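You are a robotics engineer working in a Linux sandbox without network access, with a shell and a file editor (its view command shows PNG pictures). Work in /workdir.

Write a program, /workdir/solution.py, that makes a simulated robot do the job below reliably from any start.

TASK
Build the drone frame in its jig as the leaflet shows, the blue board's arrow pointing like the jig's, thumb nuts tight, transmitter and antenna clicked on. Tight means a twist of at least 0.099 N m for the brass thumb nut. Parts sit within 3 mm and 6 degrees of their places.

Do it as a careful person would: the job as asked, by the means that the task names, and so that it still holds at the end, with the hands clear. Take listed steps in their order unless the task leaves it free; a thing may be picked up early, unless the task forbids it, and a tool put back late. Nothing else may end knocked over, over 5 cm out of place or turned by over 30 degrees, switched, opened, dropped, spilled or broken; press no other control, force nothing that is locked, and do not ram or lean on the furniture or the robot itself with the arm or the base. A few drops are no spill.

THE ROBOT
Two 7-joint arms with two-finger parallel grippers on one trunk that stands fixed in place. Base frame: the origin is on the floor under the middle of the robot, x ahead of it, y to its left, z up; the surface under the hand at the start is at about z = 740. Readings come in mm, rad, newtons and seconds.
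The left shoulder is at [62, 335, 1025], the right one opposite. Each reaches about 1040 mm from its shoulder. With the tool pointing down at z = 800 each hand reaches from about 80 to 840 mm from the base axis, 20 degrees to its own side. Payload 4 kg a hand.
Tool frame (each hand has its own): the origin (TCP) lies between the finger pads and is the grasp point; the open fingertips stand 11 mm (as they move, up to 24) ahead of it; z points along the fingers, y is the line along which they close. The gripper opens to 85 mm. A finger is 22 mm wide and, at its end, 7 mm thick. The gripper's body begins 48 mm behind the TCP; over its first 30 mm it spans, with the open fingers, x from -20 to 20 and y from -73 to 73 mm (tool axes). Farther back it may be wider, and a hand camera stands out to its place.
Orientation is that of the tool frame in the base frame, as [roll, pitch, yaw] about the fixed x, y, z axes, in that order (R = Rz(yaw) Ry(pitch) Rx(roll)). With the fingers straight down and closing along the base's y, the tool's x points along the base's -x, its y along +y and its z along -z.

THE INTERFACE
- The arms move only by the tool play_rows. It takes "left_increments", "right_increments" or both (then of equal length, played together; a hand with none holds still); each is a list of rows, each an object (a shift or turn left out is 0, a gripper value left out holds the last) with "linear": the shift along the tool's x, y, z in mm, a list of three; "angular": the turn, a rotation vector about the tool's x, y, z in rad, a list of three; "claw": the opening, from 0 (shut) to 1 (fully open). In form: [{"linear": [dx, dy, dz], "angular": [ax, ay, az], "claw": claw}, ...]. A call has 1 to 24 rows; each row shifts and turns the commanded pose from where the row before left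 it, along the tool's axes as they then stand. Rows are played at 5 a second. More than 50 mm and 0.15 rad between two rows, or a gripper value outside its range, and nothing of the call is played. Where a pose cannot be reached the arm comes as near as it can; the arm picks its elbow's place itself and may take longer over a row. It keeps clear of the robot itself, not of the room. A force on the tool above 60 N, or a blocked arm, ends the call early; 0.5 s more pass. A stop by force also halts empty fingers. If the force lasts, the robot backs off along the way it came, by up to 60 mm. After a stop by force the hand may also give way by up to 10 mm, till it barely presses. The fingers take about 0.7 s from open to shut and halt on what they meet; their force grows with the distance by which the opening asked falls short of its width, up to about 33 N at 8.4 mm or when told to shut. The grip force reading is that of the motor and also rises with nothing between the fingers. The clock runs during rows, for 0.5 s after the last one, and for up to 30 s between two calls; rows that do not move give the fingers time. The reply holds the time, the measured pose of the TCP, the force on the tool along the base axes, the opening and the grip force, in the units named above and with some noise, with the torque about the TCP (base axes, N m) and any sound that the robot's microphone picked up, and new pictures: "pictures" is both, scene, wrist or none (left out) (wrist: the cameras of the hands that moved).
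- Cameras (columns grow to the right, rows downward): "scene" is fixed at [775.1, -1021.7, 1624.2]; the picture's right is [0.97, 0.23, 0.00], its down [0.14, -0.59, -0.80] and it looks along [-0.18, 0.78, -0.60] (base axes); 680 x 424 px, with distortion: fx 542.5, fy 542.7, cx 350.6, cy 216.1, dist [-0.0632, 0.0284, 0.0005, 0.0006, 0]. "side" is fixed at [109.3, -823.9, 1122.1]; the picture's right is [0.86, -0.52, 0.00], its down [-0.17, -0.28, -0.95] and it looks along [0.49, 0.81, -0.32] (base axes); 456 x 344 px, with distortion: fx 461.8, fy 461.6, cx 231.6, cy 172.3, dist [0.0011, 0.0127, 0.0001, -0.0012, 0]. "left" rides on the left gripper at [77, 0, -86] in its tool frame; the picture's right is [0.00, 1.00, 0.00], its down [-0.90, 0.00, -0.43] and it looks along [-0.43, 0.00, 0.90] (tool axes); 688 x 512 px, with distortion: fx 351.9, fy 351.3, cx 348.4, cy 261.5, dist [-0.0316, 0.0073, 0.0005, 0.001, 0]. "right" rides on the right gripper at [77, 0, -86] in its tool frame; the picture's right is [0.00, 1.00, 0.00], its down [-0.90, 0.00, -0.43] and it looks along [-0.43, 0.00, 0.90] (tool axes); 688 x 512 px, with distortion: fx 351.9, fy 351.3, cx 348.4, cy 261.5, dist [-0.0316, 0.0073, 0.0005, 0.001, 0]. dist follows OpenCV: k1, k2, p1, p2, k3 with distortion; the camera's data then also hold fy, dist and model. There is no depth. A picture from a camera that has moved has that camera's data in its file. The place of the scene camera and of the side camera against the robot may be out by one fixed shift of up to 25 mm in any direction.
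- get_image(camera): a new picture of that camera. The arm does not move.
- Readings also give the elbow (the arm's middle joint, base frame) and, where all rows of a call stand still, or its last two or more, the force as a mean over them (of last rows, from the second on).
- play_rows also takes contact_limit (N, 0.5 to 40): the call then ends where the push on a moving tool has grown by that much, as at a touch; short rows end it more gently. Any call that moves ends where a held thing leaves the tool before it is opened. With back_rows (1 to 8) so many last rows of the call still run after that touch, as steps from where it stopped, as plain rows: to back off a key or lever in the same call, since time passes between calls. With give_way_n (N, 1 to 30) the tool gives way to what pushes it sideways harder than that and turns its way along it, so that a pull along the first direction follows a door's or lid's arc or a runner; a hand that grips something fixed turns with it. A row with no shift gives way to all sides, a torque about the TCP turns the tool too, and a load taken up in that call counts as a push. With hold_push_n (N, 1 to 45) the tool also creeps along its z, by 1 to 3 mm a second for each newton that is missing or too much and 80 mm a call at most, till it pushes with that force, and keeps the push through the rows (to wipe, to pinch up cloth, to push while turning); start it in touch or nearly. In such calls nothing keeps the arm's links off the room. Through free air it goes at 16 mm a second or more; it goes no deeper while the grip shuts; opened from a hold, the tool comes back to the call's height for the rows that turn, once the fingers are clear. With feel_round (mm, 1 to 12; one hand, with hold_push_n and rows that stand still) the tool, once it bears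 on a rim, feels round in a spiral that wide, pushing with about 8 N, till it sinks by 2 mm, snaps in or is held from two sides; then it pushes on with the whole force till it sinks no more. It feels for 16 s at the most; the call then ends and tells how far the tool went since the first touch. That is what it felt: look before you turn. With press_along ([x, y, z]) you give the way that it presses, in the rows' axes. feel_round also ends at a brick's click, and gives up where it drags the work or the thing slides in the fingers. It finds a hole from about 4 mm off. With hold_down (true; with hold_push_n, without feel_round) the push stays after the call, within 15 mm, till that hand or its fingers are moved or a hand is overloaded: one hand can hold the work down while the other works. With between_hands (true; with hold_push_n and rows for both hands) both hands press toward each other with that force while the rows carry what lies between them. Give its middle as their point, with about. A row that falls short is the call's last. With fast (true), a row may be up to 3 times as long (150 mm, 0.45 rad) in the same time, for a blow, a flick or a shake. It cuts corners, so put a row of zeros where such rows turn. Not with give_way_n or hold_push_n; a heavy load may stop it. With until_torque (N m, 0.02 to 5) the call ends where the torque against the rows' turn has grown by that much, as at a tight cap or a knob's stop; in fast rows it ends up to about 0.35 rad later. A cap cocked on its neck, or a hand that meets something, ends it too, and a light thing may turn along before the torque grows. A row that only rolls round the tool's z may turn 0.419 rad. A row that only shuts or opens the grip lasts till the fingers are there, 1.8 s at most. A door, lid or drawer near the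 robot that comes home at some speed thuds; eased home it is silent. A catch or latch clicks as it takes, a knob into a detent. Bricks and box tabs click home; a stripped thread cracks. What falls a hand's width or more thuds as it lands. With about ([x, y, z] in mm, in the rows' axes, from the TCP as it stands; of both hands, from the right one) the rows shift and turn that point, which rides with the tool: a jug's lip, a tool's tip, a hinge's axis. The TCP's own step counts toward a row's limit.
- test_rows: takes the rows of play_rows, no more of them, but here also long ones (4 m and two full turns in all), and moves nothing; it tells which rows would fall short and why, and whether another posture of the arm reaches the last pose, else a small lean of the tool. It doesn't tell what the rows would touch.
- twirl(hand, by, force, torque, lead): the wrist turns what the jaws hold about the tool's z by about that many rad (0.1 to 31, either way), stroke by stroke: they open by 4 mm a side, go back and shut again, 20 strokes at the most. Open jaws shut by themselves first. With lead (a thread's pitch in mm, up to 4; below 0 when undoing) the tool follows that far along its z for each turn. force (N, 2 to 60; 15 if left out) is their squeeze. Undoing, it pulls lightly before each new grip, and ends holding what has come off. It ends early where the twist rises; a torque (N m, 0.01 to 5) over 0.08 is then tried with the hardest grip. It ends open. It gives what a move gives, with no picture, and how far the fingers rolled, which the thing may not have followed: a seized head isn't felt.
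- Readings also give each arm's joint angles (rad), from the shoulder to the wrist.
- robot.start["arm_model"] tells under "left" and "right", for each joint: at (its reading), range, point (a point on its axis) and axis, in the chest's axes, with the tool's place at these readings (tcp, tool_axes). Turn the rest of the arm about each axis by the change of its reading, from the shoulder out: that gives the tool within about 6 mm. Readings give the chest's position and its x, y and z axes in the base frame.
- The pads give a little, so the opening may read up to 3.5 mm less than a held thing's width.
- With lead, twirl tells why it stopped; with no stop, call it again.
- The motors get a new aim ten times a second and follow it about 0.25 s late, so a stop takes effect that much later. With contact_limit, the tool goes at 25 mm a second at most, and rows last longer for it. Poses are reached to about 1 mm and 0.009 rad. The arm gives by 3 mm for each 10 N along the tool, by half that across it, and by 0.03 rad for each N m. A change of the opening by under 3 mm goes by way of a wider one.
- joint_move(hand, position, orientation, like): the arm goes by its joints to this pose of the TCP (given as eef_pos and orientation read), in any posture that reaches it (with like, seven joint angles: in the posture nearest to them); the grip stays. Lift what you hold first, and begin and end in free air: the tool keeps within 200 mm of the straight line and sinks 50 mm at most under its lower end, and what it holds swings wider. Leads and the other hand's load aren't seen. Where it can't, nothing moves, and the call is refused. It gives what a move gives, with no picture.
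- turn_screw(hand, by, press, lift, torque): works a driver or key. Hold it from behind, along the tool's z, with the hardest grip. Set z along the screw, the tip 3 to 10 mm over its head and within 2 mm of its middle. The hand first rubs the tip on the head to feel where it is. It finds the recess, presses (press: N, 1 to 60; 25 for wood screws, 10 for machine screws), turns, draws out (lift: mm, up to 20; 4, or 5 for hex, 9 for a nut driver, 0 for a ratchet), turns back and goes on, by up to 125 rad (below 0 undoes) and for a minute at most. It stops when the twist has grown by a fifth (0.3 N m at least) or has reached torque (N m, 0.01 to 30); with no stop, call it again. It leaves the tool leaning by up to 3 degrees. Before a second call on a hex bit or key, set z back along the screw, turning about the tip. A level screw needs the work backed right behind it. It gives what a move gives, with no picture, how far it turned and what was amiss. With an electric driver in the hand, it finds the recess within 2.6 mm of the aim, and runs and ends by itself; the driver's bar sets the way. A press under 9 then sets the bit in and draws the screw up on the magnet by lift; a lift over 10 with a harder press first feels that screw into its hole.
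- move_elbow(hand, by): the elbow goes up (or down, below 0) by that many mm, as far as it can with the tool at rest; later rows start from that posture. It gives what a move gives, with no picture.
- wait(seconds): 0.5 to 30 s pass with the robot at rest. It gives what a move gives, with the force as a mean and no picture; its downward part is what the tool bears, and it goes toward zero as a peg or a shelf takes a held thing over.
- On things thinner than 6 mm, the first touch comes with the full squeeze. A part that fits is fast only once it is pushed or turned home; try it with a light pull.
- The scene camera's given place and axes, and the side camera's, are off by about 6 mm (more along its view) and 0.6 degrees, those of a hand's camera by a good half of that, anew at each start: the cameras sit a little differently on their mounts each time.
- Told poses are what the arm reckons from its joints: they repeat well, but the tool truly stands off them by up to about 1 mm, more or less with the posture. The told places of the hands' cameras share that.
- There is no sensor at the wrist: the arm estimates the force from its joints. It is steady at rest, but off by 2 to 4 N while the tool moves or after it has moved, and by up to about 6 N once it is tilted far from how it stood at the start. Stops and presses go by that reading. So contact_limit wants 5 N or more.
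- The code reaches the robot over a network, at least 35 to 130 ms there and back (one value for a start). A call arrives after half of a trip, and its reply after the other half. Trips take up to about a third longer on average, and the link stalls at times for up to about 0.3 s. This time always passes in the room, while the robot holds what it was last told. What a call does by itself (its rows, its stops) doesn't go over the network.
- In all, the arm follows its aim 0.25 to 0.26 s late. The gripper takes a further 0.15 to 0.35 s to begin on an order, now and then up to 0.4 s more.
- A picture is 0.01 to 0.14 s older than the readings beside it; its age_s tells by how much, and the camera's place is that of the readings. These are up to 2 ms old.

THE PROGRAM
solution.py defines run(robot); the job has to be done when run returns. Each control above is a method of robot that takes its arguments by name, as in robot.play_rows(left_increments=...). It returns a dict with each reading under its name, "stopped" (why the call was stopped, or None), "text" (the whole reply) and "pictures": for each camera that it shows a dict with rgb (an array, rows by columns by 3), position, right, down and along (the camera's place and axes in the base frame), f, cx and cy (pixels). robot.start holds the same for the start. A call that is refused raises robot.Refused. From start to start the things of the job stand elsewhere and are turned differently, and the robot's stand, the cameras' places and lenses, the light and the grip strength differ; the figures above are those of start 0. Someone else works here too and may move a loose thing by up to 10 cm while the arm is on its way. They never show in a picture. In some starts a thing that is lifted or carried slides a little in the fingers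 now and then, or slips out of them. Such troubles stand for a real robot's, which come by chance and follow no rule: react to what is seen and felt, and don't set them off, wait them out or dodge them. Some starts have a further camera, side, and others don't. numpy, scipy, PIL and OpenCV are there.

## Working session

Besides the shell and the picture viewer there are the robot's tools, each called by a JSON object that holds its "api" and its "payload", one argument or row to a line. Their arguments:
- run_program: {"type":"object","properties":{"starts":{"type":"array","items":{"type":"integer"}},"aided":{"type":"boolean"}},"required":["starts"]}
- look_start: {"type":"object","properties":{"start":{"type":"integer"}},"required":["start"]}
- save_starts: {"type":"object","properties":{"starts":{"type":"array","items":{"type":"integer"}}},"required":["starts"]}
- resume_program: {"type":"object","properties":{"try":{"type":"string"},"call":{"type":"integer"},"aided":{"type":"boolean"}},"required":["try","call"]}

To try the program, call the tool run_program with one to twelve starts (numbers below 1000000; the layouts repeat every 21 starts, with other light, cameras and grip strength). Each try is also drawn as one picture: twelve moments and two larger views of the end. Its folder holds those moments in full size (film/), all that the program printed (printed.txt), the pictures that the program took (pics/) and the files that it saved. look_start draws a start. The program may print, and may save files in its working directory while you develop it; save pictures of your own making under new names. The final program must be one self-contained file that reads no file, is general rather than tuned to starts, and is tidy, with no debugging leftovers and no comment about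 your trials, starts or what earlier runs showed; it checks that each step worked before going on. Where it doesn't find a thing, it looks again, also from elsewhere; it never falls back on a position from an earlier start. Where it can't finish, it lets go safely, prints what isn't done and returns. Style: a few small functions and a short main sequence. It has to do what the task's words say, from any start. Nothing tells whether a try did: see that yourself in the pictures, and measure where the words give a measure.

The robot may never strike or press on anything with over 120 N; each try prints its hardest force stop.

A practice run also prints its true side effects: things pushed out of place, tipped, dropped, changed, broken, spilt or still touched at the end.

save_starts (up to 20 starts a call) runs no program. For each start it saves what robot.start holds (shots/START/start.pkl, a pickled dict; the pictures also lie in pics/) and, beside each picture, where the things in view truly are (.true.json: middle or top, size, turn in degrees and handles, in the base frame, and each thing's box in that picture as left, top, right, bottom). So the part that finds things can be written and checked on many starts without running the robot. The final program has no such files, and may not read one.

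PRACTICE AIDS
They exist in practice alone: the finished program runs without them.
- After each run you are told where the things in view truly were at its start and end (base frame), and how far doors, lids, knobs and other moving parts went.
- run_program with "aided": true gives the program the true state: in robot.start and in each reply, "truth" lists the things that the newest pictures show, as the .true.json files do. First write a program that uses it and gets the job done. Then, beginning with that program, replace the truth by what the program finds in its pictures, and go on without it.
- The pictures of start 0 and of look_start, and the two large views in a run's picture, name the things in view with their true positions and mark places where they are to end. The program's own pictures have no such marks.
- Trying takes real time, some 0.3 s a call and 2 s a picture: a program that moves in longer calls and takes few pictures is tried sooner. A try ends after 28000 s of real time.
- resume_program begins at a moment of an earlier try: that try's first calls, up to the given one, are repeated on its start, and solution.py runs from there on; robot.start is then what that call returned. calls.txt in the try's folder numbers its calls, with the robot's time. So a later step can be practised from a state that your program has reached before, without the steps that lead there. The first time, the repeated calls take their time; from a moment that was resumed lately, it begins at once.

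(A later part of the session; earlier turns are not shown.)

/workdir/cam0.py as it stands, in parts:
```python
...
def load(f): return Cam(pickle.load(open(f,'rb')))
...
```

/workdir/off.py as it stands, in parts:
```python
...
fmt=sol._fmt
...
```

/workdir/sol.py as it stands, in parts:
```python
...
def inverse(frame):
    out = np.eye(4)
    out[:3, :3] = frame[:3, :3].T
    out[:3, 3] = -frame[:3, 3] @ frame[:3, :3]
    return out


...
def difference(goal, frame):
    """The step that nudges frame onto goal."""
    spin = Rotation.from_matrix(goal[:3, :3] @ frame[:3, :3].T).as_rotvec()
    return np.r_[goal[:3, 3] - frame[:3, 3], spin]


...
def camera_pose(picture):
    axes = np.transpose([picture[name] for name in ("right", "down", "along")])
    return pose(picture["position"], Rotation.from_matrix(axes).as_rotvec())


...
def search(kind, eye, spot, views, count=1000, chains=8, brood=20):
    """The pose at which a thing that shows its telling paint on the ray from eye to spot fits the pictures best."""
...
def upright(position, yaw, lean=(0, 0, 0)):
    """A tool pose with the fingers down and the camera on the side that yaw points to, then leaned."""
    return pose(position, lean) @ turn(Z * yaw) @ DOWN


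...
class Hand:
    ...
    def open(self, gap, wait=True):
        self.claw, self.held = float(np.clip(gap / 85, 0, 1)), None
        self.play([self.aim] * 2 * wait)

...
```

View /workdir/view/a.png

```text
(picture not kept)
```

```bash
cd /workdir; export OMP_NUM_THREADS=1 OPENBLAS_NUM_THREADS=1; python - <<'E'
from off import *
import re
for run in ('012_start118',):
    log=open(f'runs/{run}/log.txt').read().split('\n')
    for a,b in zip(log,log[1:]):
        if '# picture' in b and int(b.split()[-1]) in (1,3,6,10,11,12,13,15,18,22,23,24,25,26,27,28,32,33,37,38,44,45,46,51,52):
            d=pickle.load(open(f'runs/{run}/v{int(b.split()[-1]):03d}.pkl','rb')); t=camera_pose(d['picture'])@inverse(d['mount'])
            m=re.search(r'\[(\S+) (\S+) (\S+) y(\S+) l(\S+),(\S+)\]',a); v=np.array(list(map(float,m.groups())))
            r=upright(v[:3],np.radians(v[3]),np.radians([v[4],v[5],0]))
            print(b.split()[-1],d['side'][0],fmt(r),fmt(difference(t,r)),fmt((inverse(r)@camera_pose(d['picture']))[:3,3]))
E
grep measured runs/012_start118/log.txt
```

```text
1 l [414.20 463.80 967.90 y0.0 l-0.0,0.1] (1.90 1.40 -0.08 0.09 -0.16 0.02) [77.65, -0.7, -86.94]
3 l [730.30 454.40 936.20 y0.3 l5.9,-34.0] (2.01 1.24 0.79 0.15 -0.05 0.04) [78.0, -0.36, -86.27]
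6 l [720.50 144.00 934.40 y0.2 l-9.3,-33.0] (2.31 1.05 0.88 0.07 -0.10 0.02) [78.32, -0.25, -86.56]
10 l [613.00 90.60 911.80 y-140.7 l0.2,0.3] (0.78 -0.41 0.21 -0.07 -0.11 0.02) [75.71, -0.05, -86.96]
11 l [563.60 87.90 892.90 y-25.9 l-0.0,-0.2] (2.18 1.00 0.09 0.10 -0.12 -0.02) [77.43, -1.03, -86.96]
12 l [590.20 47.30 912.50 y88.5 l0.3,0.1] (0.14 1.45 -0.12 0.10 0.03 0.01) [77.3, 0.72, -86.8]
13 r [417.20 -478.50 982.40 y-0.2 l-0.1,0.1] (-2.08 0.88 -0.12 0.07 -0.12 0.02) [75.75, -0.52, -85.63]
15 r [724.50 -435.70 925.80 y-0.0 l-5.0,-33.9] (-2.14 0.61 -0.42 0.07 -0.01 0.06) [75.99, -0.19, -86.5]
18 r [723.10 -138.80 923.20 y0.1 l11.3,-38.5] (-1.95 0.77 -0.70 -0.04 -0.16 -0.00) [75.76, -0.57, -86.35]
22 r [594.00 52.30 914.50 y-81.1 l0.1,0.0] (-0.80 1.28 -0.04 0.02 -0.05 0.07) [76.64, 0.87, -85.53]
23 r [570.30 5.40 895.10 y33.7 l-0.1,-0.2] (-2.07 -0.14 0.03 0.10 -0.12 0.01) [75.97, -0.72, -85.86]
24 r [621.60 7.80 914.20 y148.3 l0.1,-0.0] (-0.29 -0.43 0.10 0.04 0.00 -0.00) [77.99, -0.27, -85.73]
25 r [507.90 224.70 870.40 y22.0 l2.1,-4.1] (-2.17 0.48 -0.47 0.17 -0.12 0.07) [75.88, -0.88, -85.5]
26 r [434.10 293.50 798.30 y22.0 l1.8,-3.7] (-2.44 0.34 0.04 0.18 -0.10 0.06) [75.64, -0.81, -86.0]
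27 r [636.90 49.90 797.80 y89.5 l0.2,0.1] (-1.20 -0.81 -0.04 0.12 0.01 0.03) [76.99, -0.92, -85.73]
28 r [637.20 48.30 789.90 y90.0 l-0.1,0.5] (-1.47 -0.57 0.08 0.12 -0.02 0.02) [77.25, -1.25, -85.83]
32 r [666.70 -0.50 848.30 y-40.0 l-0.1,-0.1] (-2.01 1.19 0.08 0.06 -0.08 0.01) [75.67, 0.8, -85.71]
33 r [665.80 1.20 840.80 y-39.5 l0.7,-0.1] (-1.74 1.46 0.15 -0.01 -0.15 0.01) [75.55, 0.39, -85.9]
37 r [394.40 52.00 799.60 y133.9 l0.0,-0.0] (-0.65 -0.63 0.04 0.05 0.02 0.00) [77.93, -0.65, -85.7]
38 r [606.10 1.10 847.80 y39.6 l-0.0,-0.0] (-2.12 0.10 0.04 0.16 -0.02 0.04) [76.26, -1.03, -85.8]
44 l [443.40 -53.90 799.20 y-133.9 l1.4,-1.3] (1.00 -0.54 0.09 -0.09 0.00 0.06) [75.59, -0.49, -86.97]
45 l [665.90 99.60 847.50 y39.9 l-0.1,0.1] (1.31 1.40 0.06 0.21 -0.04 -0.02) [77.64, 0.6, -87.09]
46 l [668.60 102.20 839.80 y39.9 l0.2,-0.2] (1.31 1.69 0.15 0.18 -0.13 -0.01) [77.76, 0.23, -87.22]
51 r [610.60 102.50 847.80 y140.0 l0.1,-0.2] (-0.49 -0.78 -0.19 0.04 0.08 0.07) [77.75, -0.69, -85.52]
52 r [608.10 98.00 840.80 y140.3 l0.1,0.1] (-0.33 -0.38 -0.12 0.09 0.05 0.08) [77.87, -0.38, -85.61]
  152.0 measured <jig [636.79 49.48 740.08 y-90.1 t-0.0,-0.0]> (0.00 0.00 0.00 0.00 0.00 0.00)
  157.4 measured <jig [636.78 49.64 740.02 y-90.1 t-0.0,-0.0]> (0.00 0.00 0.00 0.00 0.00 0.00)
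  164.7 measured <jig [636.79 49.60 739.90 y-90.2 t-0.0,-0.0]> (-0.44 -0.23 -0.04 0.03 -0.00 -0.01)
  183.1 measured <jig [636.59 51.33 740.33 y-90.1 t-0.0,-0.0]> (-0.14 -0.70 0.00 0.00 0.00 0.07)
  187.6 measured <jig [636.75 51.55 740.31 y-90.1 t-0.0,-0.0]> (-0.23 -0.59 -0.01 0.00 -0.00 0.10)
  200.1    . r 2 {'hold_push_n': 10, 'feel_round': 3, 'press_along': [-0.0019999986666670968, 0.008592530667198063, 0.9999610834537845]} [665.60 0.50 791.10 y-40.1 l0.5,-0.6] e(-0.40 -1.90 -47.40 0.22 -0.18 -0.63) g12.4 F[0.6, -0.2, 0.9] q[0.6, 1.2, 0.2, 0.7, -0.2, 1.3, -1.1] stopped in row 2 (right hand): it sank and bears again, or is held from two sides; the commanded pose is now the measured one {'the right tool went since the first touch': [-0.4, -1.7, -47.4], 'stopped in row 2 (right hand)': 'it sank and bears again, or is held from two sides; the commanded pose is now the measured one'}
  204.0 measured <jig [636.65 51.33 740.31 y-90.1 t-0.0,-0.0]> (-0.01 -0.56 0.00 0.00 -0.00 -0.18)
  225.1 measured <jig [636.15 50.20 740.01 y-90.1 t-0.0,0.0]> (-0.41 -0.49 -0.07 0.01 -0.01 0.03)
  230.1 measured <jig [636.43 50.09 740.03 y-90.1 t-0.0,-0.0]> (-0.39 -0.47 -0.07 0.01 -0.02 0.06)
  241.9 measured <jig [636.22 50.07 739.88 y-90.1 t0.0,-0.0]> (-0.32 0.04 -0.12 0.02 -0.01 0.11)
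  295.2 measured <jig [639.71 52.34 739.44 y-89.9 t0.1,-0.0]> (-0.24 0.20 0.00 0.00 0.00 0.04)
  302.4 measured <jig [639.54 52.37 739.60 y-89.9 t0.1,-0.0]> (-0.40 0.19 -0.00 -0.00 -0.00 0.09)
  316.0    . l 2 {'hold_push_n': 10, 'feel_round': 3, 'press_along': [-4.846383711010205e-17, 0.0005926535550995864, 0.9999998243808664]} [667.70 99.70 790.90 y40.2 l0.3,-0.9] e(-1.40 -1.90 -46.30 0.28 -0.97 -0.00) g12.4 F[2.1, 0.1, 2.6] q[0.5, 1.1, 0.3, 1.0, -0.3, 1.1, -0.9] stopped in row 2 (left hand): it sank and bears again, or is held from two sides; the commanded pose is now the measured one {'the left tool went since the first touch': [-1.6, -2.6, -46.3], 'stopped in row 2 (left hand)': 'it sank and bears again, or is held from two sides; the commanded pose is now the measured one'}
  319.9 measured <jig [639.50 52.45 739.69 y-89.9 t0.0,0.0]> (0.14 0.64 -0.02 -0.01 -0.01 0.25)
  342.2 measured <jig [637.47 49.58 740.19 y-90.1 t0.1,0.0]> (-0.37 0.45 -0.01 0.01 -0.01 0.22)
  350.0 measured <jig [637.34 49.69 740.17 y-90.1 t0.1,-0.0]> (-0.37 0.67 -0.01 -0.00 -0.00 0.07)
  365.8 measured <jig [637.33 49.71 740.31 y-90.1 t0.1,0.0]> (-0.69 0.23 -0.03 -0.00 0.01 -0.06)
```

```bash
cd /workdir && ls && wc -l src/*.py && cat src/a_geometry.py src/b_parts.py
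```

```text
build.py
cam0.py
crop.py
dev.py
dims.py
dims0.pkl
dims1.pkl
dims2.pkl
dims2.py
dims3.py
dims4.py
ed.py
griprect.py
lg
lib0.py
mont.py
off.py
p_resume.py
p_survey.py
pfit.py
pics
rect.py
rs
runs
sheet.py
shots
sol.py
solution.py
src
start0
t_cal.py
t_cal2.py
t_det.py
t_jig.py
t_nut.py
t_plan.py
truth.py
view
  230 src/a_geometry.py
   79 src/b_parts.py
  182 src/c_vision.py
  141 src/d_finding.py
  153 src/e_hand.py
  132 src/f_bench.py
  128 src/g_planning.py
  144 src/h_handling.py
 1189 total
"""Builds the drone frame in its jig, step by step as the leaflet shows.

Every part has a small solid model. Parts are found by their colours in the hand cameras' pictures and
located by fitting the model's edges. Poses are 4 x 4 matrices; lengths are in mm, angles in rad.
"""
from collections import namedtuple
from functools import cache, cached_property
from itertools import product

import cv2
import numpy as np
from scipy.spatial.transform import Rotation

X, Y, Z = np.eye(3)
RANDOM = np.random.default_rng(0)


class Failed(Exception):
    """A step did not work."""


# ---------------------------------------------------------------- poses

def pose(position=(0, 0, 0), rotvec=(0, 0, 0)):
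    out = np.eye(4)
    out[:3, :3] = cv2.Rodrigues(np.array(rotvec, float))[0]
    out[:3, 3] = position
    return out


def turn(rotvec):
    return pose(rotvec=rotvec)


def inverse(frame):
    out = np.eye(4)
    out[:3, :3] = frame[:3, :3].T
    out[:3, 3] = -frame[:3, 3] @ frame[:3, :3]
    return out


def apply(frame, points):
    return np.asarray(points, float) @ frame[:3, :3].T + frame[:3, 3]


def nudged(frame, step):
    """The frame shifted by step[:3] and turned by step[3:] about its own origin."""
    out = turn(step[3:]) @ frame
    out[:3, 3] = frame[:3, 3] + step[:3]
    return out


def difference(goal, frame):
    """The step that nudges frame onto goal."""
    spin = Rotation.from_matrix(goal[:3, :3] @ frame[:3, :3].T).as_rotvec()
    return np.r_[goal[:3, 3] - frame[:3, 3], spin]


def norm(vectors):
    return np.sqrt(np.square(vectors).sum(-1))


def unit(vectors):
    return vectors / (norm(vectors)[..., None] + 1e-9)


def wrapped(angle):
    return (angle + np.pi) % (2 * np.pi) - np.pi


def swing(start, end):
    """The shortest turn from one direction to another."""
    return unit(np.cross(start, end)) * np.arccos(np.clip(start @ end, -1, 1))


def tilt(frame):
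    return np.arccos(np.clip(frame[2, 2], -1, 1))


# ---------------------------------------------------------------- solid models

def block(paint, x, y, half_x, half_y, low, high, corner=0.0):
    return paint, (x, y, half_x, half_y, corner, low, high)


def rod(paint, x, y, radius, low, high):
    return block(paint, x, y, radius, radius, low, high, radius)


def mirrored(solid, signs=((1, 1), (1, -1))):
    paint, (x, y, *rest) = solid
    return [(paint, (a * x, b * y, *rest)) for a, b in signs]


CORNERS = np.array([(1, 1), (-1, 1), (-1, -1), (1, -1)])


def fourfold(solid):
    return mirrored(solid, CORNERS)


def arrow(paint, y, z, tail, neck, tip, shaft, head):
    side = [(tail, shaft), (neck, shaft), (neck, head)]
    outline = [(x, -w) for x, w in side] + [(tip, 0)] + side[::-1]
    return paint, np.array([(x, y + w, z) for x, w in outline], float)


def spread(length, step, least=0):
    """Evenly spaced fractions of a length."""
    count = max(least, int(length / step + 0.63))
    return (np.arange(count) + 0.5) / max(count, 1)


def outline(solid, step):
    """Points round a solid's ground plan, and their outward normals."""
    x, y, half_x, half_y, corner = solid[:5]
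    hubs = (x, y) + CORNERS * (half_x - corner, half_y - corner)
    points, normals = [], []
    for k in range(4):
        arc = (k + spread(corner * np.pi / 2, step, 3 * (corner > 1))) * np.pi / 2
        along = spread(norm(hubs[k] - hubs[k - 1]), step)[:, None]
        angles = np.r_[np.full(len(along), k * np.pi / 2), arc]
        normals.append(np.c_[np.cos(angles), np.sin(angles)])
        centres = np.r_[hubs[k - 1] + along * (hubs[k] - hubs[k - 1]), np.tile(hubs[k], (len(arc), 1))]
        points.append(centres + corner * normals[-1])
    return np.vstack(points), np.vstack(normals)


def plan_distance(solids, x, y):
    """Signed distance from the solids' ground plans."""
    dx = np.abs(x - solids[:, 0]) - solids[:, 2] + solids[:, 4]
    dy = np.abs(y - solids[:, 1]) - solids[:, 3] + solids[:, 4]
    return np.hypot(np.maximum(dx, 0), np.maximum(dy, 0)) + np.minimum(np.maximum(dx, dy), 0) - solids[:, 4]


def distance(solids, points):
    """Signed distance of each point from the nearest solid."""
    flat = plan_distance(solids, points[:, :1], points[:, 1:2])
    up = np.maximum(solids[:, 5] - points[:, 2:], points[:, 2:] - solids[:, 6])
    return (np.hypot(np.maximum(flat, 0), np.maximum(up, 0)) + np.minimum(np.maximum(flat, up), 0)).min(1)


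def hidden(solids, points, eye):
    """Tells for each point whether a solid lies between it and the eye."""
    rays = eye - points + 1e-9
    low = np.c_[solids[:, :2] - solids[:, 2:4], solids[:, 5]]
    high = np.c_[solids[:, :2] + solids[:, 2:4], solids[:, 6]]
    enter, leave = 0.0, 1.0
    for k in range(3):
        a, b = ((side[:, k] - points[:, k, None]) / rays[:, k, None] for side in (low, high))
        enter, leave = np.maximum(enter, np.minimum(a, b)), np.minimum(leave, np.maximum(a, b))
    i, j = np.nonzero(enter < leave)
    start, ray = points[i, :2], rays[i, :2]
    nearest = ((solids[j, :2] - start) * ray).sum(1) / (ray * ray).sum(1)
    out = np.zeros(len(points), bool)
    for t in (np.clip(nearest, enter[i, j], leave[i, j]), (enter[i, j] + leave[i, j]) / 2):
        out[i[plan_distance(solids[j], *(start + t[:, None] * ray).T) < 0]] = True
    return out


class Shape:
    """A rigid thing made of upright rounded blocks, with holes and printed arrows."""

    def __init__(self, pieces, arrows=(), step=2.0):
        self.pieces, self.arrows = pieces, arrows
        self.solids = np.array([solid for paint, solid in pieces if paint != "hole"], float)
        rims = [self.rim(paint, solid, top, step) for paint, solid in pieces if paint for top in (1, 0)]
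        self.rims = np.vstack([np.zeros((0, 10))] + rims + [self.printed(corners, step) for _, corners in arrows])
        self.flanks = np.array([(*(s[:2] + signs * (s[2:4] - s[4])), s[5] + f * (s[6] - s[5]), s[4], *signs)
                                for s in (np.array(solid) for paint, solid in pieces if paint not in (None, "hole"))
                                for signs in CORNERS for f in spread(s[6] - s[5], step, 1)] * 2)
        self.skin = np.vstack([np.c_[ring, np.full(len(ring), z)] for s in self.solids
                               for ring in [outline(s, 5)[0]]
                               for z in np.linspace(s[5], s[6], 2 + int((s[6] - s[5]) / 5))])
        self.middle = (self.skin.min(0) + self.skin.max(0)) / 2
        self.radius = norm(self.skin - self.middle).max()
        self.height = self.solids[:, 6].max()

    @cached_property
    def patches(self):
        """Some points on each paint, and some on the upper edges."""
        found = {"edge": [self.rims[self.rims[:, 8] > 0, :3] + 0.15 * self.rims[self.rims[:, 8] > 0, 6:9]]}
        holes = np.array([solid for paint, solid in self.pieces if paint == "hole"]).reshape(-1, 7)
        for paint, solid in self.pieces:
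            ring, normals = outline(solid, 2)
            plan = solid[:2] + RANDOM.uniform(-1, 1, (int(solid[2] * solid[3]), 2)) * solid[2:4]
            plan = plan[plan_distance(np.array([solid]), *plan.T) < -0.5]
            points = np.vstack([np.c_[plan, np.full(len(plan), solid[6] + 0.15)]]
                               + [np.c_[ring + 0.1 * normals, np.full(len(ring), z)]
                                  for z in np.arange(solid[5] + 1.5, solid[6] - 1, 3)])
            points = points[(distance(self.solids, points) > 0) & (distance(self.solids, points + 4 * Z) > 0)
                            & (plan_distance(holes, points[:, :1], points[:, 1:2]) > 0.5).all(1)]
            for ink, corners in self.arrows:
                inked = np.array([cv2.pointPolygonTest(np.float32(corners[:, :2]), p[:2], False) > 0 for p in points])
                found.setdefault(ink, []).append(points[inked > 0])
                points = points[inked == 0]
            if paint not in (None, "hole"):
                found.setdefault(paint, []).append(points)
        return {paint: RANDOM.permutation(np.vstack(points))[:70 if paint == "edge" else 35]
                for paint, points in found.items()}

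    def rim(self, paint, solid, top, step):
        """Rows of point, tangent, way out of the material and weight along an upper or lower edge."""
        ring, normals = outline(solid, step)
        ones, up = np.ones(len(ring)), 2 * top - 1
        points = np.c_[ring, solid[5 + top] * ones]
        out = np.c_[-normals if paint == "hole" else normals, up * ones]
        weight = (2 if paint == "hole" else 1) * (1 if solid[5 + top] else 0.3)
        rows = np.c_[points, -normals[:, 1], normals[:, 0], 0 * ones, out, weight * ones]
        if paint == "hole":
            return rows
        rows[distance(self.solids, points + out * 0.1) < 0, 8] *= -1
        return rows[distance(self.solids, points + out * (0.1, 0.1, -0.1)) > 0]

    @staticmethod
    def printed(corners, step):
        return np.array([(*(a + f * (b - a)), *unit(b - a), *Z, 1) for a, b in zip(corners, np.roll(corners, 1, 0))
                         for f in spread(norm(b - a), step * 0.7)])

    def edges(self, eye):
        """The rims, and the upright outlines as they are seen from eye; those not there have no weight."""
        hubs, radius, signs = self.flanks[:, :3], self.flanks[:, 3], self.flanks[:, 4:]
        to_eye = eye[:2] - hubs[:, :2]
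        side = np.repeat((1, -1), len(hubs) // 2)
        angle = np.arctan2(to_eye[:, 1], to_eye[:, 0]) + side * np.arccos(np.minimum(radius / norm(to_eye), 1))
        out = np.c_[np.cos(angle), np.sin(angle), 0 * angle]
        steep = np.minimum(1.4 * norm(to_eye) / norm(eye - hubs), 1)
        weight = (out[:, :2] * signs >= 0).all(1) * (norm(to_eye) > radius + 5) * steep
        flanks = np.c_[hubs + radius[:, None] * out, np.tile(Z, (len(hubs), 1)), out, weight]
        return np.vstack([self.rims, flanks])


# ---------------------------------------------------------------- the kit

TABLE = 740.0
BED = 24.0
STUD = np.array([42.0, 21.0])
PIN = 15.25
ENDS = ((1, 1), (-1, 1))


def motor_arm(paint):
    return Shape([block("grey", 34, 0, 54, 6.29, 0, 5, 2), rod("hole", 0, 0, 2.1, 0, 5), rod("hole", -15, 0, 1.7, 0, 5),
                  rod("metal", 88.1, 0, 14.9, 0, 5), rod(paint, 88.1, 0, 13.85, 8.2, 20.7),
                  rod("orange", 88.1, 0, 11.8, 20.7, 20.8), rod("metal", 88.1, 0, 2.5, 20.8, 34),
                  block("black", 47, 0, 27, 2.95, 5, 5.9),
                  block("black", 28.05, 0, 4.1, 6.43, 0, 5.9), block("black", 58.1, 0, 4.1, 6.43, 0, 5.9)])


SHAPES = {
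    "jig": Shape([block("white", 0, 0, 124.77, 112.28, 0, 9.2, 10.5), block("grey", 0, 0, 68, 17.82, 9.2, 23.8),
                  *mirrored(block("grey", 76.2, 0, 9.1, 33.2, 9.2, 23.8), ENDS),
                  *mirrored(block("grey", 83.2, 0, 2.77, 33.9, 9.2, 28.2), ENDS),
                  *mirrored(block("grey", 86.05, 0, 0.15, 34.13, 9.2, 29.9), ENDS),
                  *fourfold(block("grey", 76.2, 31.7, 9.1, 2.2, 9.2, 28.2)),
                  *fourfold(block("grey", 76.55, 33.98, 9.45, 0.15, 9.2, 29.9)),
                  *fourfold(rod("grey", 98.57, 88.41, 10.8, 9.2, 26.8))],
                 [arrow("orange", -85, 9.2, -29.9, 3.1, 29.8, 7.1, 20.2),
                  arrow("orange", 0, 9.2, 91.1, 107.6, 120.8, 3.5, 10.2)], step=3),
    "finger pads": Shape([*mirrored(block("black", -0.8, 46.75, 9.8, 4.15, -24, 10.65)),
                          *mirrored(block(None, 0, 58, 7.5, 8, -30, 5)), *mirrored(block(None, 0, 56, 14, 15, -60, -22))],
                         step=1),
    "leaflet": Shape([block(None, 0, 150, 214, 150, -120, 0), block("red", -164, 137, 9, 7, 0, 0.1),
                      block("brass", -133, 84, 7, 7, 0, 0.1), block("teal", 21, 61, 8, 5, 0, 0.1),
                      block("teal", 143, 46, 8, 5, 0, 0.1)]),
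    "bottom plate": Shape([block("black", 0, 0, 80.1, 29, 0, 3, 6), *fourfold(rod("metal", *STUD, 2, 3, 49.6)),
                           *fourfold(rod("metal", 32.36, 9.51, 1.35, 3, 6.8))]),
    "orange arm": motor_arm("orange"),
    "silver arm": motor_arm("metal"),
    "middle plate": Shape([block("grey", 0, 0, 79.1, 28.1, 0, 2, 5.4), *fourfold(rod("hole", *STUD, 2.1, 0, 2)),
                           *fourfold(rod("brass", PIN, PIN, 1.95, 2, 21.2)),
                           *mirrored(rod("metal", -66, 10, 1.44, 2, 8.1))]),
    "transmitter": Shape([block("metal", 0, 0, 13.1, 14.1, 0, 10, 2.45), rod("brass", -5, 0, 2.5, 10, 15.5),
                          *mirrored(rod("hole", 0, 10, 1.7, 0, 10))], step=1.5),
    "red board": Shape([block("red", 0, 0, 20.6, 20.6, 0, 6.5, 4.35), *fourfold(rod("hole", PIN, PIN, 2.05, 0, 6.5))]),
    "blue board": Shape([block("blue", 0, 0, 19.46, 19.46, 3.1, 5, 3), block("metal", -16, 0, 3.54, 4.27, 5, 7),
                         *fourfold(rod("white", PIN, PIN, 3.8, 0, 7.5)), *fourfold(rod("hole", PIN, PIN, 2.2, 0, 7.5)),
                         *mirrored(block("white", 0, 16.5, 9, 3, 3.1, 7.7))],
                        [arrow("white", 0, 5.1, -6.24, 5.87, 16.08, 2.77, 7.74)]),
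    "spacer": Shape([rod("purple", 0, 0, 5.45, 0, 30), rod("hole", 0, 0, 2.17, 0, 30)], step=1.2),
    "camera": Shape([*mirrored(rod("orange", 0, 21, 8.4, 0, 18)), *mirrored(rod("hole", 0, 21, 5.93, 0, 18)),
                     *mirrored(block("orange", 15, 13.55, 8.86, 2.83, 0, 18)), block("black", 13, 0, 8.9, 10.75, 0.5, 19),
                     block(None, 27.5, 0, 5, 6.5, 3.5, 16.5)], step=1.5),
    "top plate": Shape([block("grey", 0, 0, 52.1, 28.1, 0, 2, 5.4), block("teal", 0, 0, 26.07, 18.15, 2, 3, 0.5),
                        *fourfold(rod("hole", *STUD, 2.1, 0, 2))]),
    "nut": Shape([rod("brass", 0, 0, 7.75, 3.3, 10.5), rod("brass", 0, 0, 5.7, 0, 3.3), rod("hole", 0, 0, 2.2, 0, 10.5)],
                 step=1.2),
    "antenna": Shape([rod("brass", 0, 0, 5.9, 0, 12.8), rod("black", 0, 0, 1.86, 12.8, 44),
                      rod("red", 0, 0, 7.9, 44, 56.3)], step=1.5),
}


def fingertip(gap):
    """How far the fingertips stand ahead of the TCP."""
    return np.sqrt(57.5 ** 2 - (gap / 2 - 5.7) ** 2) - 32.9


@cache
def gripper(gap, whole=True):
    """The hand in the tool frame, or just as much of it as its own camera sees."""
    tip, inner = fingertip(gap), gap / 2
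    pieces = [piece for half_x, near, far, low, high in (
        (11, inner, inner + 7.3, tip - 37.5, tip), (7.5, inner + 7, inner + 13, tip - 22, tip - 6.5),
        (8, inner + 7, inner + 17, tip - 38, tip - 22),
        (14, inner + 1, inner + 23, tip - 44, tip - 37), (15, inner + 3, inner + 32, tip - 56, tip - 44),
        (20, inner + 4, min(inner + 42, 73), -60, tip - 52), (20, 0, 60, -100, -48))
        for piece in mirrored(block(None, 0, (near + far) / 2, half_x, (far - near) / 2, low, high))]
    body = [rod(None, 0, 0, 45, -260, -100), block(None, 68, 0, 31, 22, -165, -82), block(None, -43, 0, 12, 20, -120, -82)]
    return Shape(pieces + body * whole)
```

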